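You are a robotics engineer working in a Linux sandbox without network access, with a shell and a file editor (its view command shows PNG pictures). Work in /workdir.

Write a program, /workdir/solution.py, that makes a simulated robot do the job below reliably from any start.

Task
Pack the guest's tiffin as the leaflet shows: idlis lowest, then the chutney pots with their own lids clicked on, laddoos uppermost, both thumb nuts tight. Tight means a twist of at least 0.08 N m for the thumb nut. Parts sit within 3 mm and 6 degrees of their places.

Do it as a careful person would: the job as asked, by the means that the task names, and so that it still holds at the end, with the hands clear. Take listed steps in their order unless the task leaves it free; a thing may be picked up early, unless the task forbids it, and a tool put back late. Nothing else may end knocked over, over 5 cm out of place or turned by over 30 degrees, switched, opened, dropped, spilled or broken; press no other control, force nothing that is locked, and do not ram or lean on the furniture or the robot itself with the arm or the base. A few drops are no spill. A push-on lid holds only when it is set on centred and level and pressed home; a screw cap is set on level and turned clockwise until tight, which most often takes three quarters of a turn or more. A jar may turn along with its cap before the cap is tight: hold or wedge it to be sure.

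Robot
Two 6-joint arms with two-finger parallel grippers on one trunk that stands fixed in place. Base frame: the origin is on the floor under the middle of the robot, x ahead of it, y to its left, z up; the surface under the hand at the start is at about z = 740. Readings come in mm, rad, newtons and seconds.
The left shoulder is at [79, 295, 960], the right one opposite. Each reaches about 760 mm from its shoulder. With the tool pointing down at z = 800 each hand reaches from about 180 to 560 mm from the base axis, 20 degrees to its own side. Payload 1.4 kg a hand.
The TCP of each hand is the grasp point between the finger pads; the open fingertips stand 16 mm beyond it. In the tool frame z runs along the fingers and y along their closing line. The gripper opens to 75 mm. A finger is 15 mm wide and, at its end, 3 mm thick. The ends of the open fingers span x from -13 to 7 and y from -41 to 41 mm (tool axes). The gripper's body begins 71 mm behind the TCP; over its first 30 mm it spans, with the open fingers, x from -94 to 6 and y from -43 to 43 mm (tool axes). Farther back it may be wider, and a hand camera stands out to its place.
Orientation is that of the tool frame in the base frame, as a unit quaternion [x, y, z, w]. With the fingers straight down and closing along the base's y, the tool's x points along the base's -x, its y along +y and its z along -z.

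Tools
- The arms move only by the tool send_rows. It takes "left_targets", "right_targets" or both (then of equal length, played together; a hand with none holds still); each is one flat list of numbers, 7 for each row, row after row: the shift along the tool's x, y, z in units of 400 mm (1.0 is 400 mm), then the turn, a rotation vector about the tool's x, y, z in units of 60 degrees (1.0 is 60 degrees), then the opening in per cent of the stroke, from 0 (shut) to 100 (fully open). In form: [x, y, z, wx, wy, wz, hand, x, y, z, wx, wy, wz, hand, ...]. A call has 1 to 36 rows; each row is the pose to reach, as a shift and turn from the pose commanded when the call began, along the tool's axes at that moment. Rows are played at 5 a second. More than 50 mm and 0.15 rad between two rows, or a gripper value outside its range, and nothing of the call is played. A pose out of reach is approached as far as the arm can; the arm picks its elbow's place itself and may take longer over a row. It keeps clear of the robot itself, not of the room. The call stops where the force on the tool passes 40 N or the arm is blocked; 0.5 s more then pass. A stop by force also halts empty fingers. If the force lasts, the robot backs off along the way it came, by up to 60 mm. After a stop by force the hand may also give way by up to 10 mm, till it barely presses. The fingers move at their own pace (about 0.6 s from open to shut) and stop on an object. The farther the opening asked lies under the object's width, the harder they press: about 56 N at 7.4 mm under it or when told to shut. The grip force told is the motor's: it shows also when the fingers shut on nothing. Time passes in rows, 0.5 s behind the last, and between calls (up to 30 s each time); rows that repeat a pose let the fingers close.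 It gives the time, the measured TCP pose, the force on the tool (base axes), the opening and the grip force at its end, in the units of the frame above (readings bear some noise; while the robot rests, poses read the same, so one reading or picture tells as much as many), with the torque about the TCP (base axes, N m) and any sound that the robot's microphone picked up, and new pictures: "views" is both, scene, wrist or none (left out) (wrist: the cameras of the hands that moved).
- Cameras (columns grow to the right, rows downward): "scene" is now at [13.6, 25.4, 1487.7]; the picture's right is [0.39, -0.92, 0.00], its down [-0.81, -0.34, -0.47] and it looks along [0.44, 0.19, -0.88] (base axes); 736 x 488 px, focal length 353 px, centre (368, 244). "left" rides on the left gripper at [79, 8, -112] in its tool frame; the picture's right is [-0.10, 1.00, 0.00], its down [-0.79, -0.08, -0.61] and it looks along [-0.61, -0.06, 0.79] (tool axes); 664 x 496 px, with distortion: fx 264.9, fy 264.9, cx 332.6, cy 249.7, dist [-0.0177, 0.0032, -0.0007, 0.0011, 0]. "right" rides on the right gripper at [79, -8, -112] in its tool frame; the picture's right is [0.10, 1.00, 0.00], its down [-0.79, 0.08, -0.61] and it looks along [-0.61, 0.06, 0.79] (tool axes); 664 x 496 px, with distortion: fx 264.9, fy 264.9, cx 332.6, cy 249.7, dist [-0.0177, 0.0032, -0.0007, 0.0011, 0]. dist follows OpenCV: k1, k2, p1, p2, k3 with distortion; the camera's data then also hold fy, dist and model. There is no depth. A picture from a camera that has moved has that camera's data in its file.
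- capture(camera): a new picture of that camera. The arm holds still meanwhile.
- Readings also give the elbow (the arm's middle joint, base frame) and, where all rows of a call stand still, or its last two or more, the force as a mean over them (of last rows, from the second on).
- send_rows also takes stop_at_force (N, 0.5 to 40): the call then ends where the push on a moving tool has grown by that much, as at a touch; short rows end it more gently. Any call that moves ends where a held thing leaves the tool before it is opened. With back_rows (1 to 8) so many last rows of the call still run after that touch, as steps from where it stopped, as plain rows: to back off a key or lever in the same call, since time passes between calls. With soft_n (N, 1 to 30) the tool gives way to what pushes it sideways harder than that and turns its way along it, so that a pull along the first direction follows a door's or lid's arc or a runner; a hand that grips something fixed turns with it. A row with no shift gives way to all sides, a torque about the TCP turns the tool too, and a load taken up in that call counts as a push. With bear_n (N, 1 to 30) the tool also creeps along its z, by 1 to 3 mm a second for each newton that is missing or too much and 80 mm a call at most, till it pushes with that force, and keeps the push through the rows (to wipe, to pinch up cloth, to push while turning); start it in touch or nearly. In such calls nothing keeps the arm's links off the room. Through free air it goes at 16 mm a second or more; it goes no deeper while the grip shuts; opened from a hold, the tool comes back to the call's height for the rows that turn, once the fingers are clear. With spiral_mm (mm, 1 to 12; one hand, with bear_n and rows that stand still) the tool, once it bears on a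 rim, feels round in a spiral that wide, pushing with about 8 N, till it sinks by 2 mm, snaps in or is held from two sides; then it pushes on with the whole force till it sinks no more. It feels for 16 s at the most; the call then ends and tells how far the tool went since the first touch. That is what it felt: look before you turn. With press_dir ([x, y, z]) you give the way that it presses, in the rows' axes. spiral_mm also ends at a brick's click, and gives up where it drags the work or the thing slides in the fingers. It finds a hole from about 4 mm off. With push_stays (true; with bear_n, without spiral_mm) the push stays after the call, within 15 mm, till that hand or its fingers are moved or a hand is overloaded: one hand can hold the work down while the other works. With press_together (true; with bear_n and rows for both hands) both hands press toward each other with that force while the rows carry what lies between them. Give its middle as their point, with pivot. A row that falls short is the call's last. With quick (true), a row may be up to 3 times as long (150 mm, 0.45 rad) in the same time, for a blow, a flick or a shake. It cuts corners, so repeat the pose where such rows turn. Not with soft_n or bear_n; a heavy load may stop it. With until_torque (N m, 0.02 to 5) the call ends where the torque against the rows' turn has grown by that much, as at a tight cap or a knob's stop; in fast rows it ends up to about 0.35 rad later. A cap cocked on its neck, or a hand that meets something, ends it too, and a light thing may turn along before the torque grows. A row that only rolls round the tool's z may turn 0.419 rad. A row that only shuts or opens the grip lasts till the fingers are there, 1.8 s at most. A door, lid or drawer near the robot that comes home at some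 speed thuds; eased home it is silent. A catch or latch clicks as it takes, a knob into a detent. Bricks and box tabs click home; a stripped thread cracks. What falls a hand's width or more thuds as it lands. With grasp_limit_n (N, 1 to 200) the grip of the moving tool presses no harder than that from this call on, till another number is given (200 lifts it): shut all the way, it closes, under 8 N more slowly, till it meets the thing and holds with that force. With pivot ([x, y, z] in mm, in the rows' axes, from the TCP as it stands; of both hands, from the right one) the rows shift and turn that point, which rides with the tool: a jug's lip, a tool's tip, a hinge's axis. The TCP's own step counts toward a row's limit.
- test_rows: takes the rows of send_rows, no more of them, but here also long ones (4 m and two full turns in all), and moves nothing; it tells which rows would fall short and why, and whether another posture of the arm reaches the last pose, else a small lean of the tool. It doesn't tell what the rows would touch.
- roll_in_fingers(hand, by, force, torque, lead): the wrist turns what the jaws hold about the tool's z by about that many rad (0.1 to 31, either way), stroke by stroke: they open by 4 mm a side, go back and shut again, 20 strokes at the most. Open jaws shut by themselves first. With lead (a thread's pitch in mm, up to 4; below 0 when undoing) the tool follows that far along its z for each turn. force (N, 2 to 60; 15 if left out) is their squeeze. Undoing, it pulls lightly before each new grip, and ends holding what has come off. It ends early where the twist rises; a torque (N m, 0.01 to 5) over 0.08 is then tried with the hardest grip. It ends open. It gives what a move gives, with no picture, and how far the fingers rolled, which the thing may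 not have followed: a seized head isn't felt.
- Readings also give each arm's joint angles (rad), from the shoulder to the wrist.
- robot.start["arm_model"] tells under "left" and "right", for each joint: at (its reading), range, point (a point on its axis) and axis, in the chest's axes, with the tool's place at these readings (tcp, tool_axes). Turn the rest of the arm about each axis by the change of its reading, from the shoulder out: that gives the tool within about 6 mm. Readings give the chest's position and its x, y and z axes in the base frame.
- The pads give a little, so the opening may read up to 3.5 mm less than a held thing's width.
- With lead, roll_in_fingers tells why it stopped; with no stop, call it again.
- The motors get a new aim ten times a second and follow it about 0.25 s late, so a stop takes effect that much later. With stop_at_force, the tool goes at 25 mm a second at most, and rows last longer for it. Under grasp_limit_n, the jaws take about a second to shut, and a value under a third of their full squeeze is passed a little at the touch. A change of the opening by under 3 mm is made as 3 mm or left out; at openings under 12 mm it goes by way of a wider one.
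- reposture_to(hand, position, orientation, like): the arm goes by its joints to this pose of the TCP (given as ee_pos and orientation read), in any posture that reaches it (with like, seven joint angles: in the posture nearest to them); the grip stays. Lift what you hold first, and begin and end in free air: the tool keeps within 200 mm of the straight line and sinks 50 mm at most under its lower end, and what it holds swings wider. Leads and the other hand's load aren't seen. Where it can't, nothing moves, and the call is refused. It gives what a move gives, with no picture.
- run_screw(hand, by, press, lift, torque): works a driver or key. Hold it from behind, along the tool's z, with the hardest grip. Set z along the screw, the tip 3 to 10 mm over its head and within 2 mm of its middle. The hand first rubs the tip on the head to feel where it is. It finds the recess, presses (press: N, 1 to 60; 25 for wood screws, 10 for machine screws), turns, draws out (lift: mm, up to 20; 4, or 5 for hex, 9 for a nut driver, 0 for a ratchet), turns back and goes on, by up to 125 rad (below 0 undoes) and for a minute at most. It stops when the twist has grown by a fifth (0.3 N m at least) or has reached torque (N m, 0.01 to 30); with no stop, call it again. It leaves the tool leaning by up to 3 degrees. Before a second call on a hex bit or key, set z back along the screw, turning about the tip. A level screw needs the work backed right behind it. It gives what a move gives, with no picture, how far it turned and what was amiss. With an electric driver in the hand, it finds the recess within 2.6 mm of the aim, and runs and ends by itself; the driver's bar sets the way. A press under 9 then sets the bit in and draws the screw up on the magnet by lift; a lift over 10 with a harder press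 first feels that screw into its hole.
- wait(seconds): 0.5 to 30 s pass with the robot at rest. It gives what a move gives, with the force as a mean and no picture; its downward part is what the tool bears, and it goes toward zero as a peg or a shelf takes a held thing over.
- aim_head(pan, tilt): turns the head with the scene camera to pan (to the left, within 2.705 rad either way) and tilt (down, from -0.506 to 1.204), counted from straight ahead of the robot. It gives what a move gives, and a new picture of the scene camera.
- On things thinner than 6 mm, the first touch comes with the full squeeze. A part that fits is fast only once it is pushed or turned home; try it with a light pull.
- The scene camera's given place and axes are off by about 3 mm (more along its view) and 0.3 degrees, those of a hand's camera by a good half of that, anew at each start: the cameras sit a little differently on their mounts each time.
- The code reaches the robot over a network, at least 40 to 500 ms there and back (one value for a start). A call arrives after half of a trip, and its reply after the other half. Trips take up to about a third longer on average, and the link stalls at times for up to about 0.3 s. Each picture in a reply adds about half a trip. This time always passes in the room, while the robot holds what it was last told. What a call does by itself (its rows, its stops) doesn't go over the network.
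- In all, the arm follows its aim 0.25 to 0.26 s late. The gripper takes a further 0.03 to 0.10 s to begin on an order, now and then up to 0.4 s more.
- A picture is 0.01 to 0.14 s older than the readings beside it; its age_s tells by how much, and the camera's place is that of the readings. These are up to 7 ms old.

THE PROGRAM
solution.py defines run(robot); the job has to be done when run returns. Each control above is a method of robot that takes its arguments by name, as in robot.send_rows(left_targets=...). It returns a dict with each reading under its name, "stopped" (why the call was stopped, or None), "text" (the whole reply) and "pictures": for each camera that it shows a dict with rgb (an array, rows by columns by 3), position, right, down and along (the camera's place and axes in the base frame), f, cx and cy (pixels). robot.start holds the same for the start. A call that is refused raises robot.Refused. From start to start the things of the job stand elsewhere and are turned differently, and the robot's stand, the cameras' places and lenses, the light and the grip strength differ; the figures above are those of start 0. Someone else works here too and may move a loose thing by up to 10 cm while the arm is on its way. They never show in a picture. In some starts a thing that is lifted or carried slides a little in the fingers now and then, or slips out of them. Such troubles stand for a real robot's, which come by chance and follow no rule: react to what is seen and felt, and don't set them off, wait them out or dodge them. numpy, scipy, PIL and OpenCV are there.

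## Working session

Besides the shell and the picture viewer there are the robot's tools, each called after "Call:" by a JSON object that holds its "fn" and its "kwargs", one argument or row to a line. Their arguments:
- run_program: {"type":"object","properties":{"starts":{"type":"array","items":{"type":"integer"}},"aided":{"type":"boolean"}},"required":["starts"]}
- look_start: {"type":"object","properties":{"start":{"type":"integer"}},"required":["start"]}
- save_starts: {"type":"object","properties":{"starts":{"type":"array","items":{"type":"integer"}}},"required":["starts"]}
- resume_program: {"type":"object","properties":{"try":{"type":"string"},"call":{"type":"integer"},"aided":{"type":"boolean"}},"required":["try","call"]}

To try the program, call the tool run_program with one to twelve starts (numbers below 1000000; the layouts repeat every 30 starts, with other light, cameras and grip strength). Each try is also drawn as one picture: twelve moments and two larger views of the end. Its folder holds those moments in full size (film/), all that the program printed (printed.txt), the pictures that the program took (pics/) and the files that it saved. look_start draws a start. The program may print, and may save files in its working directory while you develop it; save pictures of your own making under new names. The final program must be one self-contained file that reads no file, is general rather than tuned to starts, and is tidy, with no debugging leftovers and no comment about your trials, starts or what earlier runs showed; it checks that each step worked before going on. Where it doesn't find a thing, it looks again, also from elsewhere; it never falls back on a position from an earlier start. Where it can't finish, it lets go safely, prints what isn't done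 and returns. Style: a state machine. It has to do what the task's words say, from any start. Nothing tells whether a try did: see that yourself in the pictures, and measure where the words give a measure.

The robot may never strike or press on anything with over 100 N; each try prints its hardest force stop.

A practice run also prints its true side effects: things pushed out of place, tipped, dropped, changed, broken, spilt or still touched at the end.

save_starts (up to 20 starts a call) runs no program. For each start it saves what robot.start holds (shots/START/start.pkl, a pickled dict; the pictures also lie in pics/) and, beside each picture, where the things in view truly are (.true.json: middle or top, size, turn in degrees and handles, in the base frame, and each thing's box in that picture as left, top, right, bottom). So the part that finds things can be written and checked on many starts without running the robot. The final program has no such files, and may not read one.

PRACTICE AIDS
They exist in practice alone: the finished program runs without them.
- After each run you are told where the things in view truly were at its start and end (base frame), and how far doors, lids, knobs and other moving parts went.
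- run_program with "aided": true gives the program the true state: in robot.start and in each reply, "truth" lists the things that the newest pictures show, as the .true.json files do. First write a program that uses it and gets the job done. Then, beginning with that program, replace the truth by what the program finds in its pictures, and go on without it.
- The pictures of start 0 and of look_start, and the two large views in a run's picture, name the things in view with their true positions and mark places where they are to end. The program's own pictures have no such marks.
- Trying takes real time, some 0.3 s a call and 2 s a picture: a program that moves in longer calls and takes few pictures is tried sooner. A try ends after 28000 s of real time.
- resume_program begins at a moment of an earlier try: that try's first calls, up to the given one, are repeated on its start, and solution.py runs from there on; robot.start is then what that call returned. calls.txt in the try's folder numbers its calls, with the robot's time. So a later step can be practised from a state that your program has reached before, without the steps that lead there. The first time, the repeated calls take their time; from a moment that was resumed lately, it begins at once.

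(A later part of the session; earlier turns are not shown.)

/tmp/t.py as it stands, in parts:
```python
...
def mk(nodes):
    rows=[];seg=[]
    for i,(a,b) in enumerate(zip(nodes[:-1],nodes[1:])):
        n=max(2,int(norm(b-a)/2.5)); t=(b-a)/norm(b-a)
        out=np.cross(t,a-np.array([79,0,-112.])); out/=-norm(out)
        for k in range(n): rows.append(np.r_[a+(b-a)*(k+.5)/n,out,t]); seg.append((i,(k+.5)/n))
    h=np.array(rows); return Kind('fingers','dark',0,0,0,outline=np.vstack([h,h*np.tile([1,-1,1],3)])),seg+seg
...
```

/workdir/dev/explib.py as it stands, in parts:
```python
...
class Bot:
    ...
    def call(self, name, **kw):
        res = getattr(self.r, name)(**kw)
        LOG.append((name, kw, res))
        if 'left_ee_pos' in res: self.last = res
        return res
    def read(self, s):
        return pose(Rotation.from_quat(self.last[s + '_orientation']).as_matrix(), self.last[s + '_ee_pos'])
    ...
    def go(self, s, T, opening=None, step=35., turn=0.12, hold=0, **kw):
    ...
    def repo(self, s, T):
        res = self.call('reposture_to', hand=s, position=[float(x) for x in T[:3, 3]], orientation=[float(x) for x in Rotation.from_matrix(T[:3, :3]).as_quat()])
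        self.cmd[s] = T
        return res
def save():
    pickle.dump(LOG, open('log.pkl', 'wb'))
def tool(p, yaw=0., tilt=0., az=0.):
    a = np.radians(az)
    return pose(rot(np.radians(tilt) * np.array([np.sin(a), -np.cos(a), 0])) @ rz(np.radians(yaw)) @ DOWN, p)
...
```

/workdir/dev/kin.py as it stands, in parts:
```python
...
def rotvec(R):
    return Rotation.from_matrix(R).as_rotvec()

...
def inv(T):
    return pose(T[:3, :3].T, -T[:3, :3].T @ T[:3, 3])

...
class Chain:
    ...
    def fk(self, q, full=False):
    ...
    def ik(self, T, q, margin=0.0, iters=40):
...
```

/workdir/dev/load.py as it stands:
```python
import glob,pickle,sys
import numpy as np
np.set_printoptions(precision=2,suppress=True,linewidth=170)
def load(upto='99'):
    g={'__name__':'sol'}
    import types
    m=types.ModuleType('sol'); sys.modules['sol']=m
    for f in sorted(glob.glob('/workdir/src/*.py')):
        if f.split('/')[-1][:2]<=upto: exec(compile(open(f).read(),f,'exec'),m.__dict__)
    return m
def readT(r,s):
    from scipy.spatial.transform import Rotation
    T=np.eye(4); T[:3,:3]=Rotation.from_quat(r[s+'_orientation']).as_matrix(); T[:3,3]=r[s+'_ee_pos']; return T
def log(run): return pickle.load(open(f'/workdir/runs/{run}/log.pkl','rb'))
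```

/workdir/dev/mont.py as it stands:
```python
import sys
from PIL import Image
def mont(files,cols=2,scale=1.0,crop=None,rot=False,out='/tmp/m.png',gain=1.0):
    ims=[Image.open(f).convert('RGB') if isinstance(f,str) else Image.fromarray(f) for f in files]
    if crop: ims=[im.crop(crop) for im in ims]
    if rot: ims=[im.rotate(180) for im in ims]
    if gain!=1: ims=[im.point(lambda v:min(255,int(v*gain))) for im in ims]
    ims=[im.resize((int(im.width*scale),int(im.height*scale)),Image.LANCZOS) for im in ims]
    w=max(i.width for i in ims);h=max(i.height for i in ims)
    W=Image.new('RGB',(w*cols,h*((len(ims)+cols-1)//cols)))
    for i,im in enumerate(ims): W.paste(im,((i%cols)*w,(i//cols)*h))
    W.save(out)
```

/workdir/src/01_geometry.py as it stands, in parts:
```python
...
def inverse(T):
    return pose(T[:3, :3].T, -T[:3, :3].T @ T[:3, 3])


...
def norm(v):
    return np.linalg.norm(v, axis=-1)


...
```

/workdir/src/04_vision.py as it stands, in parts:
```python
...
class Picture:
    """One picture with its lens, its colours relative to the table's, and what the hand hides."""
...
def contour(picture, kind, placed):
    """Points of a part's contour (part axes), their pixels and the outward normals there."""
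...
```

View /workdir/start0/pics/000_scene.png

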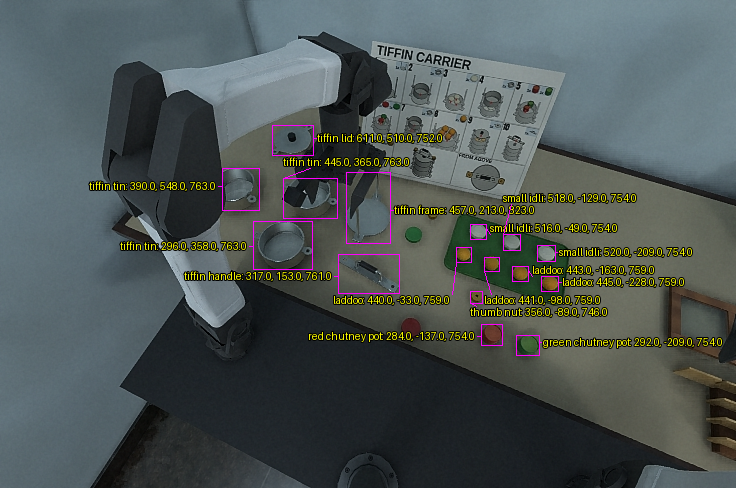

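```bash
cd /workdir; ls runs/009_start28 runs/009_start28/pics; cat > /tmp/a.py <<'E'
import sys; sys.path.insert(0,'/workdir/dev')
from load import *
from mont import mont
L=log('009_start28')
ims=[]
for i,(n,k,r) in enumerate(L):
    for c,p in r.get('pictures',{}).items():
        print(i,n,c,np.round(p['position']),np.round(p['along'],2))
print(L[3][2]['truth'])
print(L[0][2]['arm_model']['left'])
E
python3 /tmp/a.py
```

```text
runs/009_start28:
calls.txt
film
film.png
log.pkl
pics
printed.txt
solution.py

runs/009_start28/pics:
000_left.json
000_left.png
000_right.json
000_right.png
000_scene.json
000_scene.png
003_scene.json
003_scene.png
004_scene.json
004_scene.png
005_left.json
005_left.png
006_left.json
006_left.png
008_left.json
008_left.png
009_left.json
009_left.png
011_left.json
011_left.png
012_left.json
012_left.png
014_left.json
014_left.png
016_left.json
016_left.png
020_left.json
020_left.png
024_left.json
024_left.png
028_left.json
028_left.png
032_left.json
032_left.png
036_right.json
036_right.png
038_right.json
038_right.png
039_right.json
039_right.png
041_right.json
041_right.png
042_right.json
042_right.png
044_right.json
044_right.png
047_right.json
047_right.png
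050_right.json
050_right.png
054_right.json
054_right.png
058_right.json
058_right.png
062_right.json
062_right.png
066_right.json
066_right.png
0 start scene [  13.   14. 1484.] [ 0.4   0.09 -0.91]
0 start right [ 166. -492. 1076.] [ 0.6   0.04 -0.8 ]
0 start left [ 245.   91. 1075.] [ 0.61 -0.06 -0.79]
3 aim_head scene [  16.   38. 1496.] [ 0.5   0.31 -0.81]
4 aim_head scene [  23.  -10. 1493.] [ 0.53 -0.08 -0.84]
5 send_rows left [ 291.  488. 1088.] [ 0.58 -0.16 -0.8 ]
6 send_rows left [ 384.  419. 1045.] [ 0.88  0.05 -0.48]
7 send_rows left [ 299.  210. 1090.] [ 0.31  0.54 -0.78]
8 send_rows left [ 283.  227. 1078.] [ 0.71 -0.18 -0.68]
9 send_rows left [ 334.  230. 1091.] [-0.11 -0.62 -0.78]
10 send_rows left [ 346.  133. 1040.] [ 0.82 -0.42 -0.39]
11 send_rows left [ 228.   67. 1091.] [ 0.54 -0.41 -0.73]
13 send_rows left [286. 193. 962.] [ 0.51 -0.33 -0.79]
16 send_rows left [375. 385. 940.] [ 0.77  0.15 -0.62]
19 send_rows left [433. 166. 941.] [ 0.72 -0.34 -0.61]
22 send_rows left [575. 308. 861.] [ 0.99 -0.04 -0.15]
25 send_rows left [200. 186. 960.] [ 0.42 -0.45 -0.79]
28 send_rows right [ 251. -308. 1085.] [ 0.61  0.06 -0.79]
29 send_rows right [ 352. -259. 1042.] [ 0.86  0.21 -0.47]
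30 send_rows right [ 338. -282. 1082.] [-0.05  0.63 -0.77]
31 send_rows right [ 252. -102. 1079.] [ 0.6   0.31 -0.73]
32 send_rows right [ 350.  -89. 1024.] [ 0.81  0.51 -0.3 ]
33 send_rows right [ 338. -111. 1082.] [ 0.33 -0.53 -0.78]
35 send_rows right [ 446. -256.  880.] [ 0.9   0.18 -0.39]
38 send_rows right [ 454. -319.  879.] [ 0.92  0.04 -0.38]
41 send_rows right [ 388. -240.  919.] [ 0.76  0.22 -0.61]
44 send_rows right [ 394. -288.  919.] [ 0.79  0.11 -0.61]
47 send_rows right [ 400. -339.  919.] [ 0.79 -0.01 -0.61]
50 send_rows right [ 285. -313.  936.] [ 0.61  0.05 -0.79]
[{'name': 'tiffin frame', 'centre': [534.0, -5.0, 823.0], 'size': [150.0, 110.0, 166.0], 'yaw': 169.0, 'tilt': 0, 'foot_top_z': [740.0, 905.0]}, {'name': 'tiffin tin', 'centre': [340.0, 215.0, 763.0], 'size': [147.0, 105.0, 46.0], 'yaw': -90.0, 'tilt': 0, 'foot_top_z': [740.0, 786.0]}, {'name': 'tiffin tin', 'centre': [428.0, 468.0, 763.0], 'size': [147.0, 105.0, 46.0], 'yaw': 130.0, 'tilt': 0, 'foot_top_z': [740.0, 786.0]}, {'name': 'tiffin tin', 'centre': [519.0, 210.0, 763.0], 'size': [147.0, 105.0, 46.0], 'yaw': 34.0, 'tilt': 0, 'foot_top_z': [740.0, 786.0]}, {'name': 'tiffin lid', 'centre': [678.0, 411.0, 752.0], 'size': [147.0, 105.0, 25.0], 'yaw': 35.0, 'tilt': 0, 'foot_top_z': [740.0, 765.0]}, {'name': 'tiffin handle', 'centre': [250.0, 184.0, 761.0], 'size': [150.0, 22.0, 43.0], 'yaw': -85.0, 'tilt': 0, 'foot_top_z': [740.0, 783.0]}, {'name': 'small idli', 'centre': [555.0, -155.0, 754.0], 'size': [40.0, 40.0, 20.0], 'yaw': -83.0, 'tilt': 0, 'foot_top_z': [744.0, 764.0]}, {'name': 'small idli', 'centre': [565.0, -234.0, 754.0], 'size': [40.0, 40.0, 20.0], 'yaw': -83.0, 'tilt': 0, 'foot_top_z': [744.0, 764.0]}, {'name': 'small idli', 'centre': [575.0, -314.0, 754.0], 'size': [40.0, 40.0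, 20.0], 'yaw': -83.0, 'tilt': 0, 'foot_top_z': [744.0, 764.0]}, {'name': 'laddoo', 'centre': [478.0, -146.0, 759.0], 'size': [33.0, 33.0, 31.0], 'yaw': -83.0, 'tilt': 0, 'foot_top_z': [744.0, 775.0]}, {'name': 'laddoo', 'centre': [485.0, -211.0, 759.0], 'size': [33.0, 33.0, 31.0], 'yaw': -83.0, 'tilt': 0, 'foot_top_z': [744.0, 775.0]}, {'name': 'laddoo', 'centre': [493.0, -275.0, 759.0], 'size': [33.0, 33.0, 31.0], 'yaw': -83.0, 'tilt': 0, 'foot_top_z': [744.0, 775.0]}, {'name': 'laddoo', 'centre': [501.0, -340.0, 759.0], 'size': [33.0, 33.0, 31.0], 'yaw': -83.0, 'tilt': 0, 'foot_top_z': [744.0, 775.0]}, {'name': 'green chutney pot', 'centre': [359.0, -305.0, 754.0], 'size': [36.0, 36.0, 28.0], 'yaw': 163.0, 'tilt': 0, 'foot_top_z': [740.0, 768.0]}, {'name': 'red chutney pot', 'centre': [385.0, -124.0, 754.0], 'size': [36.0, 36.0, 28.0], 'yaw': 92.0, 'tilt': 0, 'foot_top_z': [740.0, 768.0]}, {'name': 'thumb nut', 'centre': [359.0, 1.0, 746.0], 'size': [24.0, 24.0, 12.0], 'yaw': -104.0, 'tilt': 0, 'foot_top_z': [740.0, 752.0]}]
{'at': [0.61523, 0.40387, 0.0, 1.40115, 1.33343, 1.56591, 0.61261], 'range': [[-2.58309, 3.01942], [-1.53589, 2.05949], [0.0, 0.0], [0.03491, 3.05433], [-1.53589, 1.53589], [0.03491, 3.10669], [-2.05949, 2.05949]], 'point': [[60.0, 300.0, -40.9], [76.3, 288.4, 0.0], [76.3, 288.4, 0.0], [161.0, 228.6, 242.8], [367.0, 83.0, 244.3], [399.5, 60.1, 170.4], [367.2, 82.7, 135.0]], 'axis': [[0.0, 0.0, -1.0], [0.5771, 0.8166, 0.0], [0.0, 0.0, 0.0], [0.5771, 0.8166, 0.0], [0.5771, 0.8166, 0.0], [0.8166, -0.5771, 0.0031], [0.0003, 0.0058, 1.0]], 'slides': [False, False, False, False, False, False, False], 'tcp': [323.2, 82.0, 4.0], 'tool_axes': [[-1.0, 0.0026, 0.0003], [0.0026, 1.0, -0.0058], [-0.0003, -0.0058, -1.0]]}
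```

```bash
cd /workdir; cat > /tmp/a.py <<'E'
import sys; sys.path.insert(0,'/workdir/dev')
from load import *
from mont import mont
L=log('009_start28')
mont([list(L[i][2]['pictures'].values())[0]['rgb'] for i in (13,16,19,25,32,50)],cols=2,scale=1.4,crop=(0,0,664,340))
E
python3 /tmp/a.py
```

```text
(no output)
```

View /tmp/m.png

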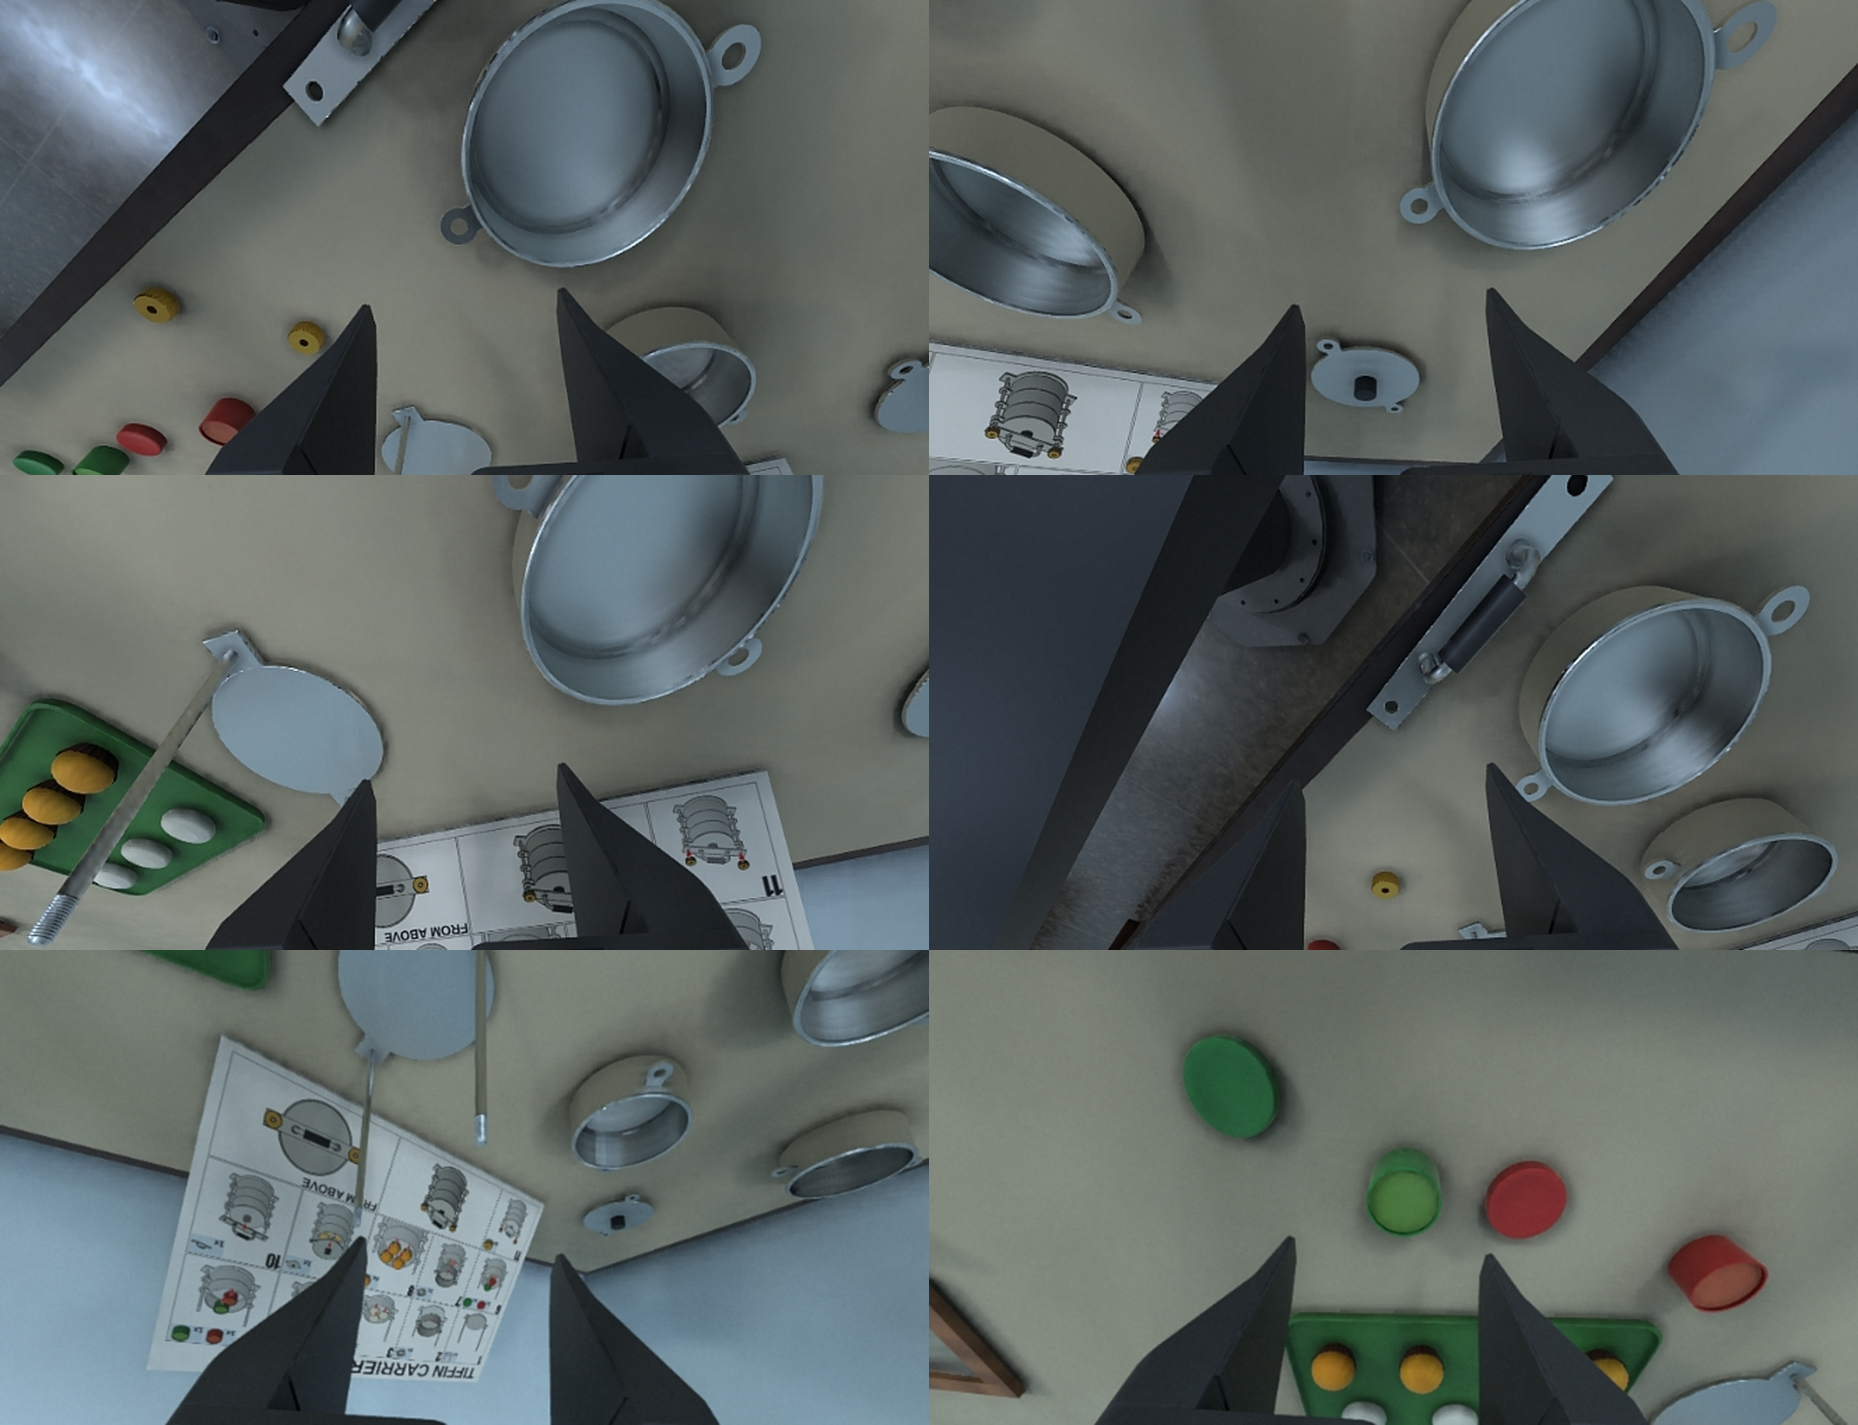

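```bash
cd /workdir; cat > dev/e7.py <<'E'
def run(robot):
    b = Bot(robot)
    rng = np.random.default_rng(1)
    rec = []
    try:
        for side, sg in (('left',1),('right',-1)):
            for P in ([360, sg*150, 1000], [300, sg*300, 980]):
                T = tool(P, -sg*20)
                b.repo(side, T)
                ch = b.chain[side]
                q0, ok = ch.ik(T, b.q(side))
                q = q0.copy()
                for i in range(45):
                    size = rng.choice([0.004, 0.012, 0.03])
                    q = q + rng.normal(size=6)*size - 0.15*(q-q0)
                    r = b.go(side, ch.fk(q), hold=1)
                    rec.append((side, 'move', q.copy(), b.q(side), b.read(side), r['clock'], r[side+'_ft_force']))
                    if i % 3 == 0:
                        for w in (0.5, 2.0):
                            r = b.call('wait', seconds=w)
                            rec.append((side, 'wait', q.copy(), b.q(side), b.read(side), r['clock'], r[side+'_ft_force']))
            b.repo(side, tool([400, sg*300, 1300], 0, 90))
        b.call('aim_head', pan=0.3, tilt=1.0)
    finally:
        pickle.dump(rec, open('rec.pkl','wb'))
        save()
E
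cat dev/kin.py dev/explib.py dev/e7.py > solution.py
cat > /tmp/a.py <<'E'
import sys; sys.path.insert(0,'/workdir/dev')
from load import *; load('04'); from sol import *
for side in SIDES:
    M=[]
    for s in range(30):
        st=pickle.load(open(f'shots/{s}/start.pkl','rb'))
        p=Picture(st['pictures'][side],side); m=inverse(readT(st,side))@p.given
        M.append(np.r_[m[:3,3],rotvec(m[:3,:3])/DEG,p.focal,p.middle,p.lens[:2]*100])
    M=np.array(M); print(side,M.mean(0),M.std(0))
print({k:v for k,v in st['pictures']['left'].items() if k!='rgb'})
E
python3 /tmp/a.py
```

```text
left [  78.79    7.77 -111.25  -28.45  -31.37   91.74  264.9   264.9   332.6   249.7    -1.77    0.32] [0.75 0.74 0.18 0.08 0.08 0.06 0.   0.   0.   0.   0.   0.  ]
right [  78.93   -7.81 -112.54  -30.59  -27.7    81.07  264.9   264.9   332.6   249.7    -1.77    0.32] [0.35 0.33 0.17 0.07 0.08 0.05 0.   0.   0.   0.   0.   0.  ]
{'position': array([ 210.6,  175.2, 1108.3]), 'right': array([0.1 , 1.  , 0.01]), 'down': array([ 0.78, -0.08,  0.62]), 'along': array([ 0.61, -0.06, -0.79]), 'f': 264.9, 'cx': 332.6, 'cy': 249.7, 'fy': 264.9, 'dist': array([-0.02,  0.  , -0.  ,  0.  ,  0.  ]), 'model': 'radial', 'age_s': 0.027}
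```

Call:
{"fn": "run_program", "kwargs": {
  "starts": [0,2],
  "aided": true
}}

```text
start 0: the program ran to its end; ended at 446 s after 307 calls; force stops 0; side effects: none; picture: runs/010_start0/film.png
truly, at the start (base frame, mm): tiffin frame middle [457.0, 213.0, 823.0], turned -178.0 degrees; tiffin tin middle [296.0, 358.0, 763.0], turned -86.0 degrees; tiffin tin middle [390.0, 548.0, 763.0], turned 75.0 degrees; tiffin tin middle [445.0, 365.0, 763.0], turned -90.0 degrees; tiffin lid middle [611.0, 510.0, 752.0], turned 160.0 degrees; tiffin handle middle [317.0, 153.0, 761.0], turned -98.0 degrees; small idli middle [516.0, -49.0, 754.0], turned -89.0 degrees; small idli middle [518.0, -129.0, 754.0], turned -89.0 degrees; small idli middle [520.0, -209.0, 754.0], turned -89.0 degrees; laddoo middle [440.0, -33.0, 759.0], turned -89.0 degrees; laddoo middle [441.0, -98.0, 759.0], turned -89.0 degrees; laddoo middle [443.0, -163.0, 759.0], turned -89.0 degrees; laddoo middle [445.0, -228.0, 759.0], turned -89.0 degrees; green chutney pot middle [292.0, -209.0, 754.0], turned 111.0 degrees; red chutney pot middle [284.0, -137.0, 754.0], turned -10.0 degrees; thumb nut middle [356.0, -89.0, 746.0], turned 149.0 degrees
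truly, at the end (base frame, mm): tiffin frame middle [457.0, 213.0, 823.0], turned -178.0 degrees; tiffin tin middle [296.0, 358.0, 763.0], turned -86.0 degrees; tiffin tin middle [390.0, 548.0, 763.0], turned 75.0 degrees; tiffin tin middle [445.0, 365.0, 763.0], turned -90.0 degrees; tiffin lid middle [611.0, 510.0, 752.0], turned 160.0 degrees; tiffin handle middle [317.0, 153.0, 761.0], turned -98.0 degrees; small idli middle [516.0, -49.0, 754.0], turned -89.0 degrees; small idli middle [518.0, -129.0, 754.0], turned -89.0 degrees; small idli middle [520.0, -209.0, 754.0], turned -89.0 degrees; laddoo middle [440.0, -33.0, 759.0], turned -89.0 degrees; laddoo middle [441.0, -98.0, 759.0], turned -89.0 degrees; laddoo middle [443.0, -163.0, 759.0], turned -89.0 degrees; laddoo middle [445.0, -228.0, 759.0], turned -89.0 degrees; green chutney pot middle [292.0, -209.0, 754.0], turned 111.0 degrees; red chutney pot middle [284.0, -137.0, 754.0], turned -10.0 degrees; thumb nut middle [356.0, -89.0, 746.0], turned 149.0 degrees

start 2: the program ran to its end; ended at 431 s after 307 calls; force stops 0; side effects: none; picture: runs/010_start2/film.png
truly, at the start (base frame, mm): tiffin frame middle [467.0, 232.0, 823.0], turned 118.0 degrees; tiffin tin middle [248.0, 378.0, 763.0], turned 107.0 degrees; tiffin tin middle [271.0, 571.0, 763.0], turned 0.0 degrees; tiffin tin middle [395.0, 415.0, 763.0], turned -90.0 degrees; tiffin lid middle [543.0, 606.0, 752.0], turned -101.0 degrees; tiffin handle middle [254.0, 119.0, 761.0], turned 1.0 degrees; small idli middle [462.0, 25.0, 754.0], turned -90.0 degrees; small idli middle [462.0, -55.0, 754.0], turned -90.0 degrees; small idli middle [462.0, -135.0, 754.0], turned -90.0 degrees; laddoo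 middle [386.0, 43.0, 759.0], turned -90.0 degrees; laddoo middle [386.0, -22.0, 759.0], turned -90.0 degrees; laddoo middle [386.0, -87.0, 759.0], turned -90.0 degrees; laddoo middle [386.0, -152.0, 759.0], turned -90.0 degrees; green chutney pot middle [243.0, 181.0, 754.0], turned -143.0 degrees; red chutney pot middle [214.0, -203.0, 754.0], turned 78.0 degrees; thumb nut middle [212.0, 23.0, 746.0], turned -98.0 degrees
truly, at the end (base frame, mm): tiffin frame middle [467.0, 232.0, 823.0], turned 118.0 degrees; tiffin tin middle [248.0, 378.0, 763.0], turned 107.0 degrees; tiffin tin middle [271.0, 571.0, 763.0], turned 0.0 degrees; tiffin tin middle [395.0, 415.0, 763.0], turned -90.0 degrees; tiffin lid middle [543.0, 606.0, 752.0], turned -101.0 degrees; tiffin handle middle [254.0, 119.0, 761.0], turned 1.0 degrees; small idli middle [462.0, 25.0, 754.0], turned -90.0 degrees; small idli middle [462.0, -55.0, 754.0], turned -90.0 degrees; small idli middle [462.0, -135.0, 754.0], turned -90.0 degrees; laddoo middle [386.0, 43.0, 759.0], turned -90.0 degrees; laddoo middle [386.0, -22.0, 759.0], turned -90.0 degrees; laddoo middle [386.0, -87.0, 759.0], turned -90.0 degrees; laddoo middle [386.0, -152.0, 759.0], turned -90.0 degrees; green chutney pot middle [243.0, 181.0, 754.0], turned -143.0 degrees; red chutney pot middle [214.0, -203.0, 754.0], turned 78.0 degrees; thumb nut middle [212.0, 23.0, 746.0], turned -98.0 degrees
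```

```bash
cd /workdir; cat > dev/plot.py <<'E'
import numpy as np, cv2
def scatter(panels, cols=3, size=330, out='/tmp/p.png'):
    """panels: list of (title, [(x,y,colour,line?)...])"""
    rows=(len(panels)+cols-1)//cols
    W=np.full((rows*size,cols*size*4//3,3),255,np.uint8); w=size*4//3
    C=[(200,0,0),(0,0,220),(0,150,0),(0,140,220),(160,0,160),(0,0,0)]
    for i,(t,series) in enumerate(panels):
        X=np.concatenate([np.ravel(s[0]) for s in series]);Y=np.concatenate([np.ravel(s[1]) for s in series])
        x0,x1,y0,y1=X.min(),X.max()+1e-9,Y.min(),Y.max()+1e-9
        ox,oy=(i%cols)*w,(i//cols)*size
        f=lambda x,y:(int(ox+15+(x-x0)/(x1-x0)*(w-30)),int(oy+size-15-(y-y0)/(y1-y0)*(size-50)))
        cv2.rectangle(W,(ox,oy),(ox+w-1,oy+size-1),(0,0,0))
        if x0<0<x1: cv2.line(W,f(0,y0),f(0,y1),(190,190,190))
        if y0<0<y1: cv2.line(W,f(x0,0),f(x1,0),(190,190,190))
        for k,s in enumerate(series):
            P=[f(x,y) for x,y in zip(np.ravel(s[0]),np.ravel(s[1]))]
            for p in P: cv2.circle(W,p,2,C[k%6],-1)
            if len(s)>2: 
                for a,b in zip(P[:-1],P[1:]): cv2.line(W,a,b,C[k%6])
        cv2.putText(W,t,(ox+5,oy+13),0,.45,(0,0,0)); cv2.putText(W,f'x {x0:.3g}..{x1:.3g}  y {y0:.3g}..{y1:.3g}',(ox+5,oy+28),0,.45,(0,0,0))
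    cv2.imwrite(out,W)
E
cat > /tmp/a.py <<'E'
import sys; sys.path.insert(0,'/workdir/dev')
from load import *
from plot import scatter
pan=[]
recs=[pickle.load(open(f'runs/010_start{s}/rec.pkl','rb')) for s in (0,2)]
for j in range(6):
    ser=[]
    for rec in recs:
      for side in ('left','right'):
        R=[r for r in rec if r[0]==side]
        x=[];y=[]
        for a,b in zip(R[:-1],R[1:]):
            if b[1]=='move' and abs(b[2]-a[3]).max()<0.15: x.append(b[2][j]-a[3][j]); y.append(b[2][j]-b[3][j])
        ser.append((np.array(x)*1e3,np.array(y)*1e3))
    pan.append((f'j{j} lag vs (cmd-prev meas)',ser))
for j in range(6):
    ser=[]
    for rec in recs:
      for side in ('left','right'):
        R=[r for r in rec if r[0]==side]
        x=[];y=[]
        for a,b,c in zip(R[:-2],R[1:],R[2:]):
            if a[1]=='move' and b[1]=='wait': x.append(a[2][j]-a[3][j]); y.append(c[3][j]-a[3][j])
        ser.append((np.array(x)*1e3,np.array(y)*1e3))
    pan.append((f'j{j} creep vs lag',ser))
scatter(pan)
for r in recs[0][:12]: print(r[1],r[5],(r[2]-r[3])*1e3,r[4][:3,3],r[6])
E
python3 /tmp/a.py
```

```text
move 2.3 [ 4.16  5.87 -7.55  7.51  7.2  -3.75] [ 359.7  147.7 1002.4] [-2.8, 2.5, -1.5]
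wait 3.5 [ 4.16  5.87 -7.55  7.51  7.2  -3.75] [ 359.8  147.7 1002.4] [-1.4, 1.9, -1.2]
wait 6.2 [ 4.16  4.87 -5.55  7.51  7.2  -3.75] [ 359.8  147.7 1002.4] [-2.2, 2.0, -1.9]
move 7.3 [ 2.66  4.65  1.33  3.22  7.96 -6.62] [ 359.4  147.  1001.6] [-0.4, 1.1, 1.0]
move 8.4 [ 0.57  5.67 -1.73 -0.72 -2.09  0.44] [359.8 148.3 998.8] [1.6, -1.7, 1.4]
move 9.5 [ 0.72 -2.66  3.26  2.78 -6.44 -4.95] [343.2 145.4 994.5] [1.9, -0.4, 0.6]
wait 10.7 [ 0.72 -2.66  0.26  2.78 -6.44 -4.95] [342.7 145.8 993.8] [2.1, -0.7, 0.1]
wait 13.4 [ 0.72 -2.66  0.26  2.78 -6.44 -4.95] [342.7 145.8 993.8] [1.7, -1.5, 0.6]
move 14.5 [ 0.07 -2.32 -3.69  6.13  1.31  0.99] [342.8 146.5 994. ] [1.3, -1.0, 0.7]
move 15.7 [ 0.02  0.87  3.03 -3.66 -3.44  1.1 ] [339.6 138.3 993.6] [-1.6, 2.4, -1.4]
move 16.8 [-1.87 -6.97 -0.63 -4.85  3.72  2.69] [345.6 141.4 993.3] [0.2, 0.4, -0.4]
wait 18.0 [-1.87 -6.97 -0.63 -4.85  3.72  2.69] [345.5 141.5 993.5] [-0.1, -0.7, -0.9]
```

View /tmp/p.png

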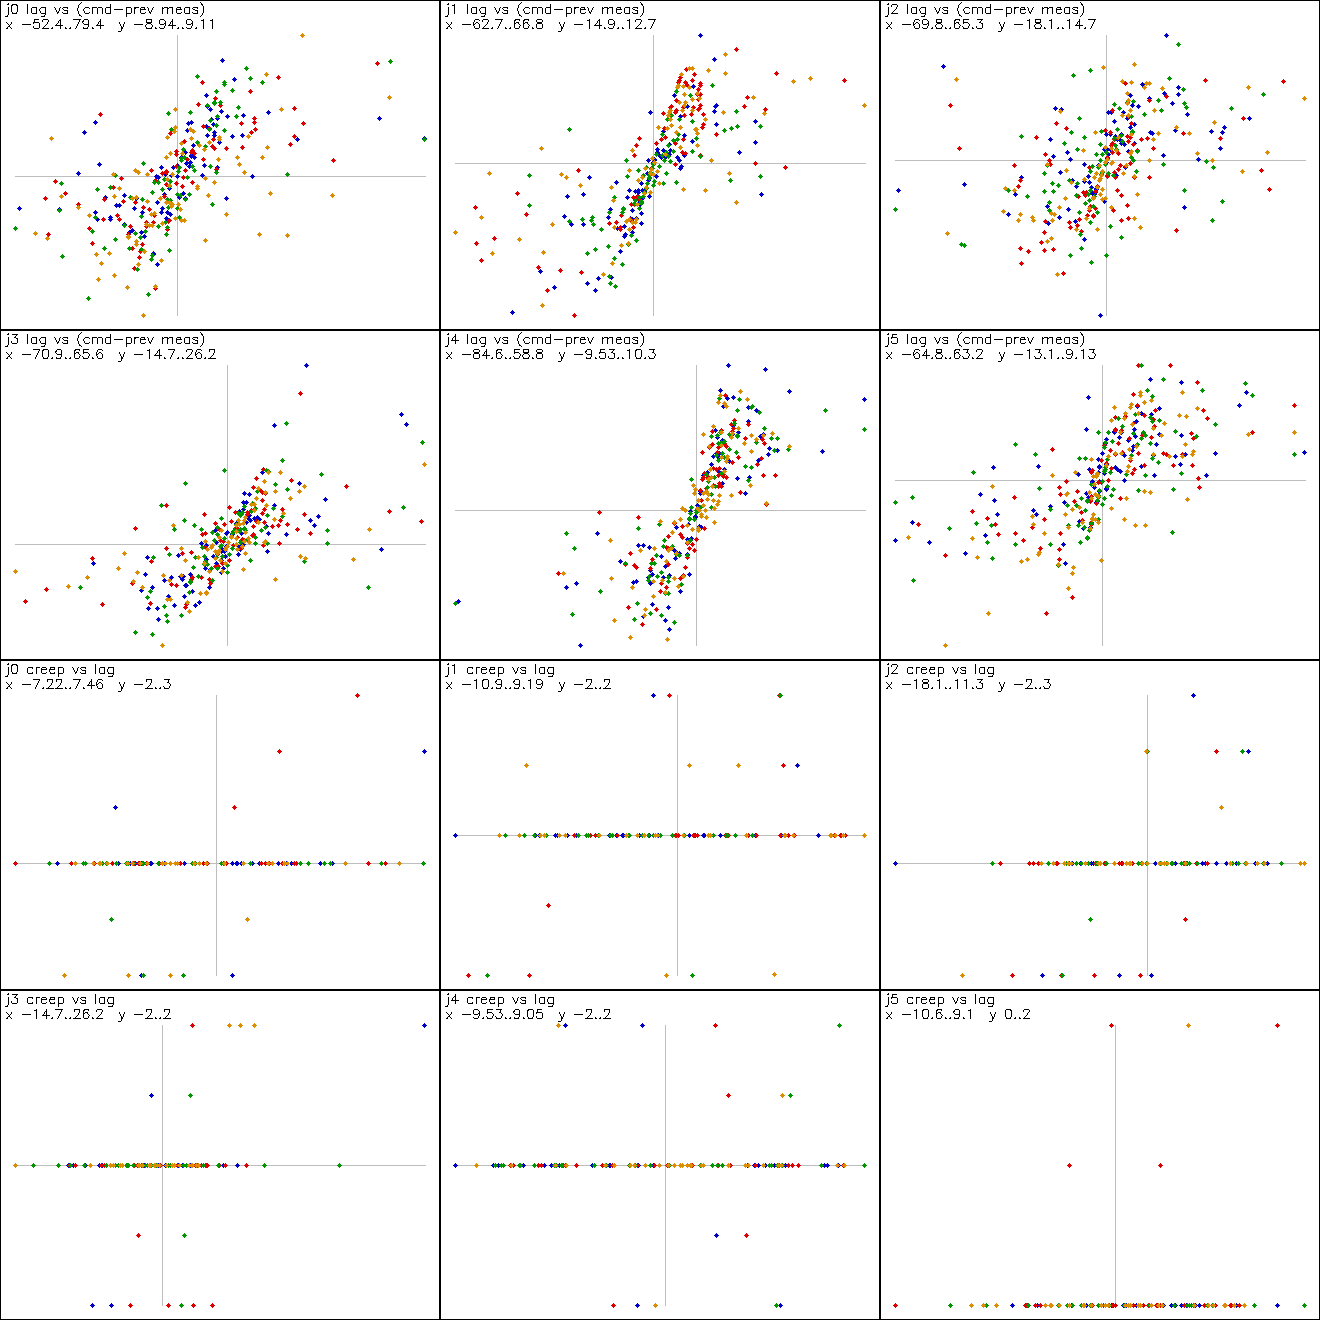

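```bash
cd /workdir; cat > dev/e7.py <<'E'
def run(robot):
    b = Bot(robot)
    rng = np.random.default_rng(1)
    rec = []
    def slow(side, T, n):
        d = inv(b.cmd[side]) @ T
        return b.go(side, T, step=max(np.linalg.norm(d[:3,3]),1e-3)/(n-0.01), hold=1)
    try:
        side, sg = 'left', 1
        T = tool([360, sg*150, 1000], -sg*20)
        b.repo(side, T)
        ch = b.chain[side]
        q0, ok = ch.ik(T, b.q(side))
        q = q0.copy()
        for i in range(90):
            size = rng.choice([0.003, 0.008, 0.02])
            q = q + rng.normal(size=6)*size - 0.15*(q-q0)
            r = slow(side, ch.fk(q), 6)
            rec.append((side, 'move', q.copy(), b.q(side), b.read(side), r['clock'], r[side+'_ft_force']))
        for j in range(6):
            for k in [1]*12+[-1]*16:
                q = q.copy(); q[j] += 0.003*k
                r = slow(side, ch.fk(q), 2)
                rec.append((side, 'ramp%d'%j, q.copy(), b.q(side), b.read(side), r['clock'], r[side+'_ft_force']))
        T = ch.fk(q)
        for dz in [-2]*20+[2]*20+[-10]*4+[10]*4:
            T = T.copy(); T[2,3] += dz
            r = slow(side, T, 2 if abs(dz)<5 else 5)
            rec.append((side, 'z', T, b.q(side), b.read(side), r['clock'], r[side+'_ft_force']))
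    finally:
        pickle.dump(rec, open('rec.pkl','wb'))
        save()
E
cat dev/kin.py dev/explib.py dev/e7.py > solution.py
```

```text
(no output)
```

Call:
{"fn": "run_program", "kwargs": {
  "starts": [2],
  "aided": true
}}

```text
start 2: the program ran to its end; ended at 467 s after 307 calls; force stops 0; side effects: none; picture: runs/011_start2/film.png
truly, at the start (base frame, mm): tiffin frame middle [467.0, 232.0, 823.0], turned 118.0 degrees; tiffin tin middle [248.0, 378.0, 763.0], turned 107.0 degrees; tiffin tin middle [271.0, 571.0, 763.0], turned 0.0 degrees; tiffin tin middle [395.0, 415.0, 763.0], turned -90.0 degrees; tiffin lid middle [543.0, 606.0, 752.0], turned -101.0 degrees; tiffin handle middle [254.0, 119.0, 761.0], turned 1.0 degrees; small idli middle [462.0, 25.0, 754.0], turned -90.0 degrees; small idli middle [462.0, -55.0, 754.0], turned -90.0 degrees; small idli middle [462.0, -135.0, 754.0], turned -90.0 degrees; laddoo middle [386.0, 43.0, 759.0], turned -90.0 degrees; laddoo middle [386.0, -22.0, 759.0], turned -90.0 degrees; laddoo middle [386.0, -87.0, 759.0], turned -90.0 degrees; laddoo middle [386.0, -152.0, 759.0], turned -90.0 degrees; green chutney pot middle [243.0, 181.0, 754.0], turned -143.0 degrees; red chutney pot middle [214.0, -203.0, 754.0], turned 78.0 degrees; thumb nut middle [212.0, 23.0, 746.0], turned -98.0 degrees
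truly, at the end (base frame, mm): tiffin frame middle [467.0, 232.0, 823.0], turned 118.0 degrees; tiffin tin middle [248.0, 378.0, 763.0], turned 107.0 degrees; tiffin tin middle [271.0, 571.0, 763.0], turned 0.0 degrees; tiffin tin middle [395.0, 415.0, 763.0], turned -90.0 degrees; tiffin lid middle [543.0, 606.0, 752.0], turned -101.0 degrees; tiffin handle middle [254.0, 119.0, 761.0], turned 1.0 degrees; small idli middle [462.0, 25.0, 754.0], turned -90.0 degrees; small idli middle [462.0, -55.0, 754.0], turned -90.0 degrees; small idli middle [462.0, -135.0, 754.0], turned -90.0 degrees; laddoo middle [386.0, 43.0, 759.0], turned -90.0 degrees; laddoo middle [386.0, -22.0, 759.0], turned -90.0 degrees; laddoo middle [386.0, -87.0, 759.0], turned -90.0 degrees; laddoo middle [386.0, -152.0, 759.0], turned -90.0 degrees; green chutney pot middle [243.0, 181.0, 754.0], turned -143.0 degrees; red chutney pot middle [214.0, -203.0, 754.0], turned 78.0 degrees; thumb nut middle [212.0, 23.0, 746.0], turned -98.0 degrees
```

```bash
cd /workdir; cat > /tmp/a.py <<'E'
import sys; sys.path.insert(0,'/workdir/dev')
from load import *
from plot import scatter
pan=[]
rec=pickle.load(open(f'runs/011_start2/rec.pkl','rb'))
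for j in range(6):
    x=[];y=[]
    for a,b in zip(rec[:-1],rec[1:]):
        if b[1]=='move': x.append(b[2][j]-a[3][j]); y.append(b[2][j]-b[3][j])
    pan.append((f'j{j} lag vs (cmd-prev meas)',[(np.array(x)*1e3,np.array(y)*1e3)]))
for j in range(6):
    R=[r for r in rec if r[1]=='ramp%d'%j]
    pan.append((f'j{j} lag vs step',[(np.arange(len(R)),[(r[2][k]-r[3][k])*1e3 for r in R],1) for k in [j,(j+1)%6,(j+2)%6]]))
R=[r for r in rec if r[1]=='z']
pan.append(('xyz lag',[(np.arange(len(R)),[(r[4][k,3]-r[2][k,3]) for r in R],1) for k in range(3)]))
pan.append(('force',[(np.arange(len(R)),[r[6][k] for r in R],1) for k in range(3)]))
scatter(pan,size=270,cols=4)
E
python3 /tmp/a.py
```

```text
(no output)
```

View /tmp/p.png

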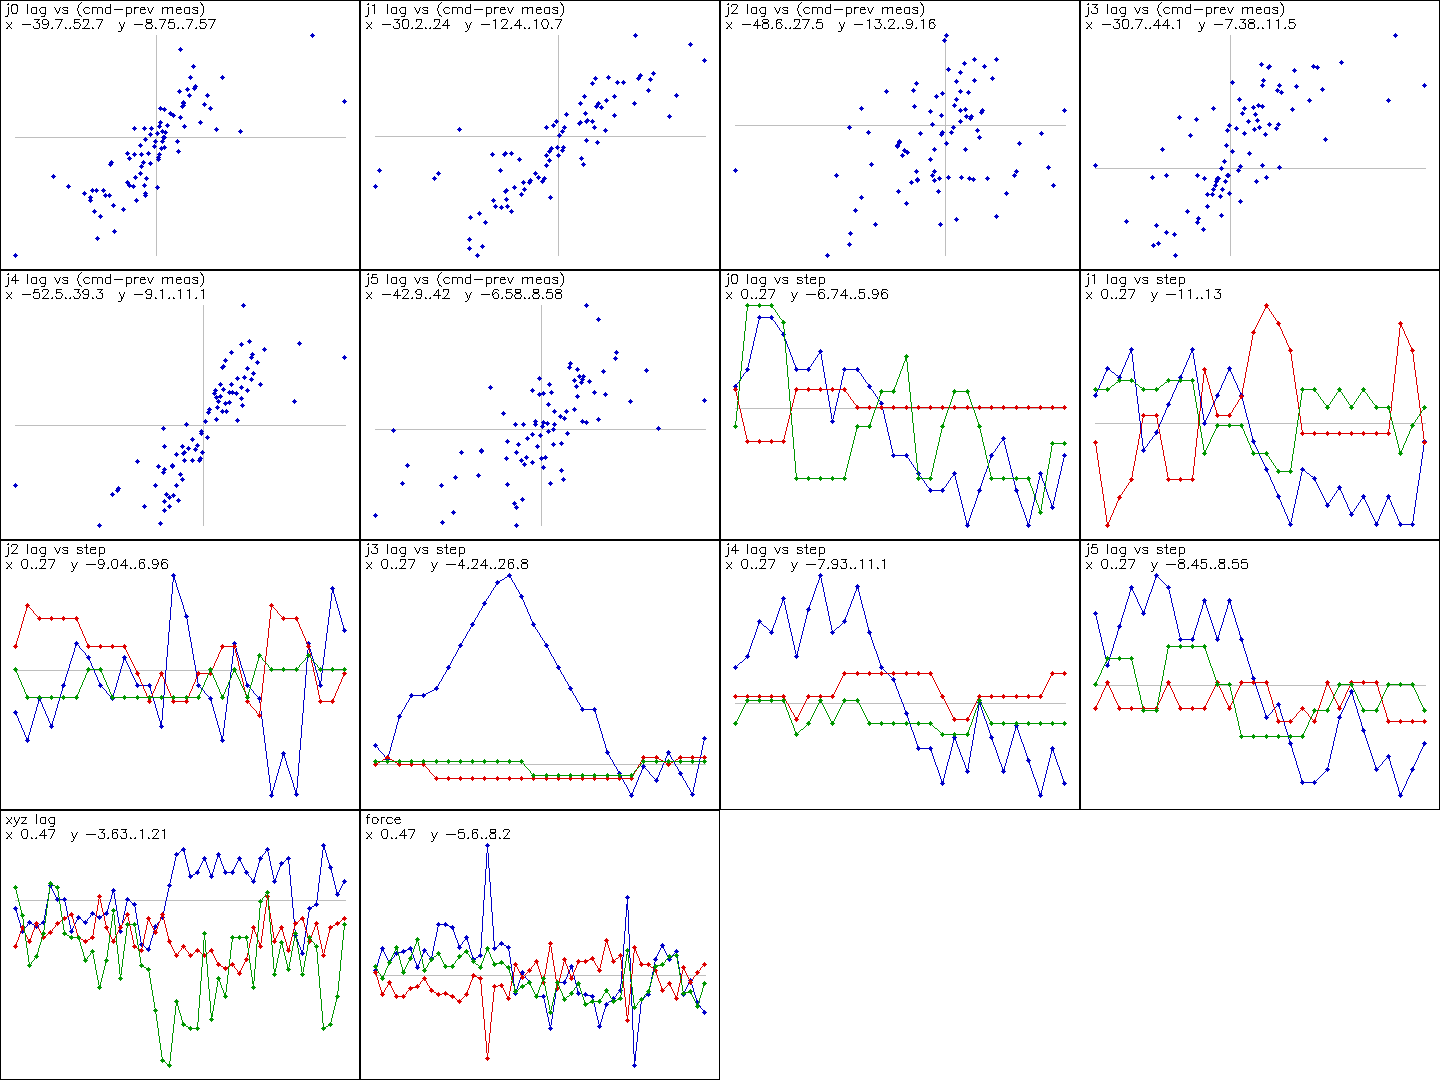

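```bash
cd /workdir
cat > /tmp/a.py <<'E'
import sys; sys.path.insert(0,'/workdir/dev')
from load import *; load('04'); from sol import *
from mont import mont
exec(open('/tmp/t.py').read().split('pics=[]')[0].split('\n',2)[2])
K,seg=mk(nodes); ims=[]
for s,side in ((28,'left'),(2,'right')):
    st=pickle.load(open(f'shots/{s}/start.pkl','rb'))
    p=Picture(st['pictures'][side],side); Z=inverse(p.given)@readT(st,side)
    P,uv,n=contour(p,K,Z)
    im=cv2.resize(np.clip(p.rgb*1.5,0,255).astype(np.uint8),None,fx=3,fy=3,interpolation=cv2.INTER_CUBIC)
    for a,b in zip(uv,n): cv2.line(im,tuple(((a+.5)*3).astype(int)),tuple(((a+.5+3*b)*3).astype(int)),(255,0,0)); cv2.circle(im,tuple(((a+.5)*3).astype(int)),1,(255,255,0))
    ims.append(im[170*3:330*3,150*3:520*3])
    r=fit(p,K,Z,np.diag([1e-6]*3+[9]*3),reach=10); print(r and (r.support,r.scatter,r.seen,r.placed[:3,3]-Z[:3,3]))
mont(ims,cols=1)
E
python3 /tmp/a.py
```

```text
None
None
```

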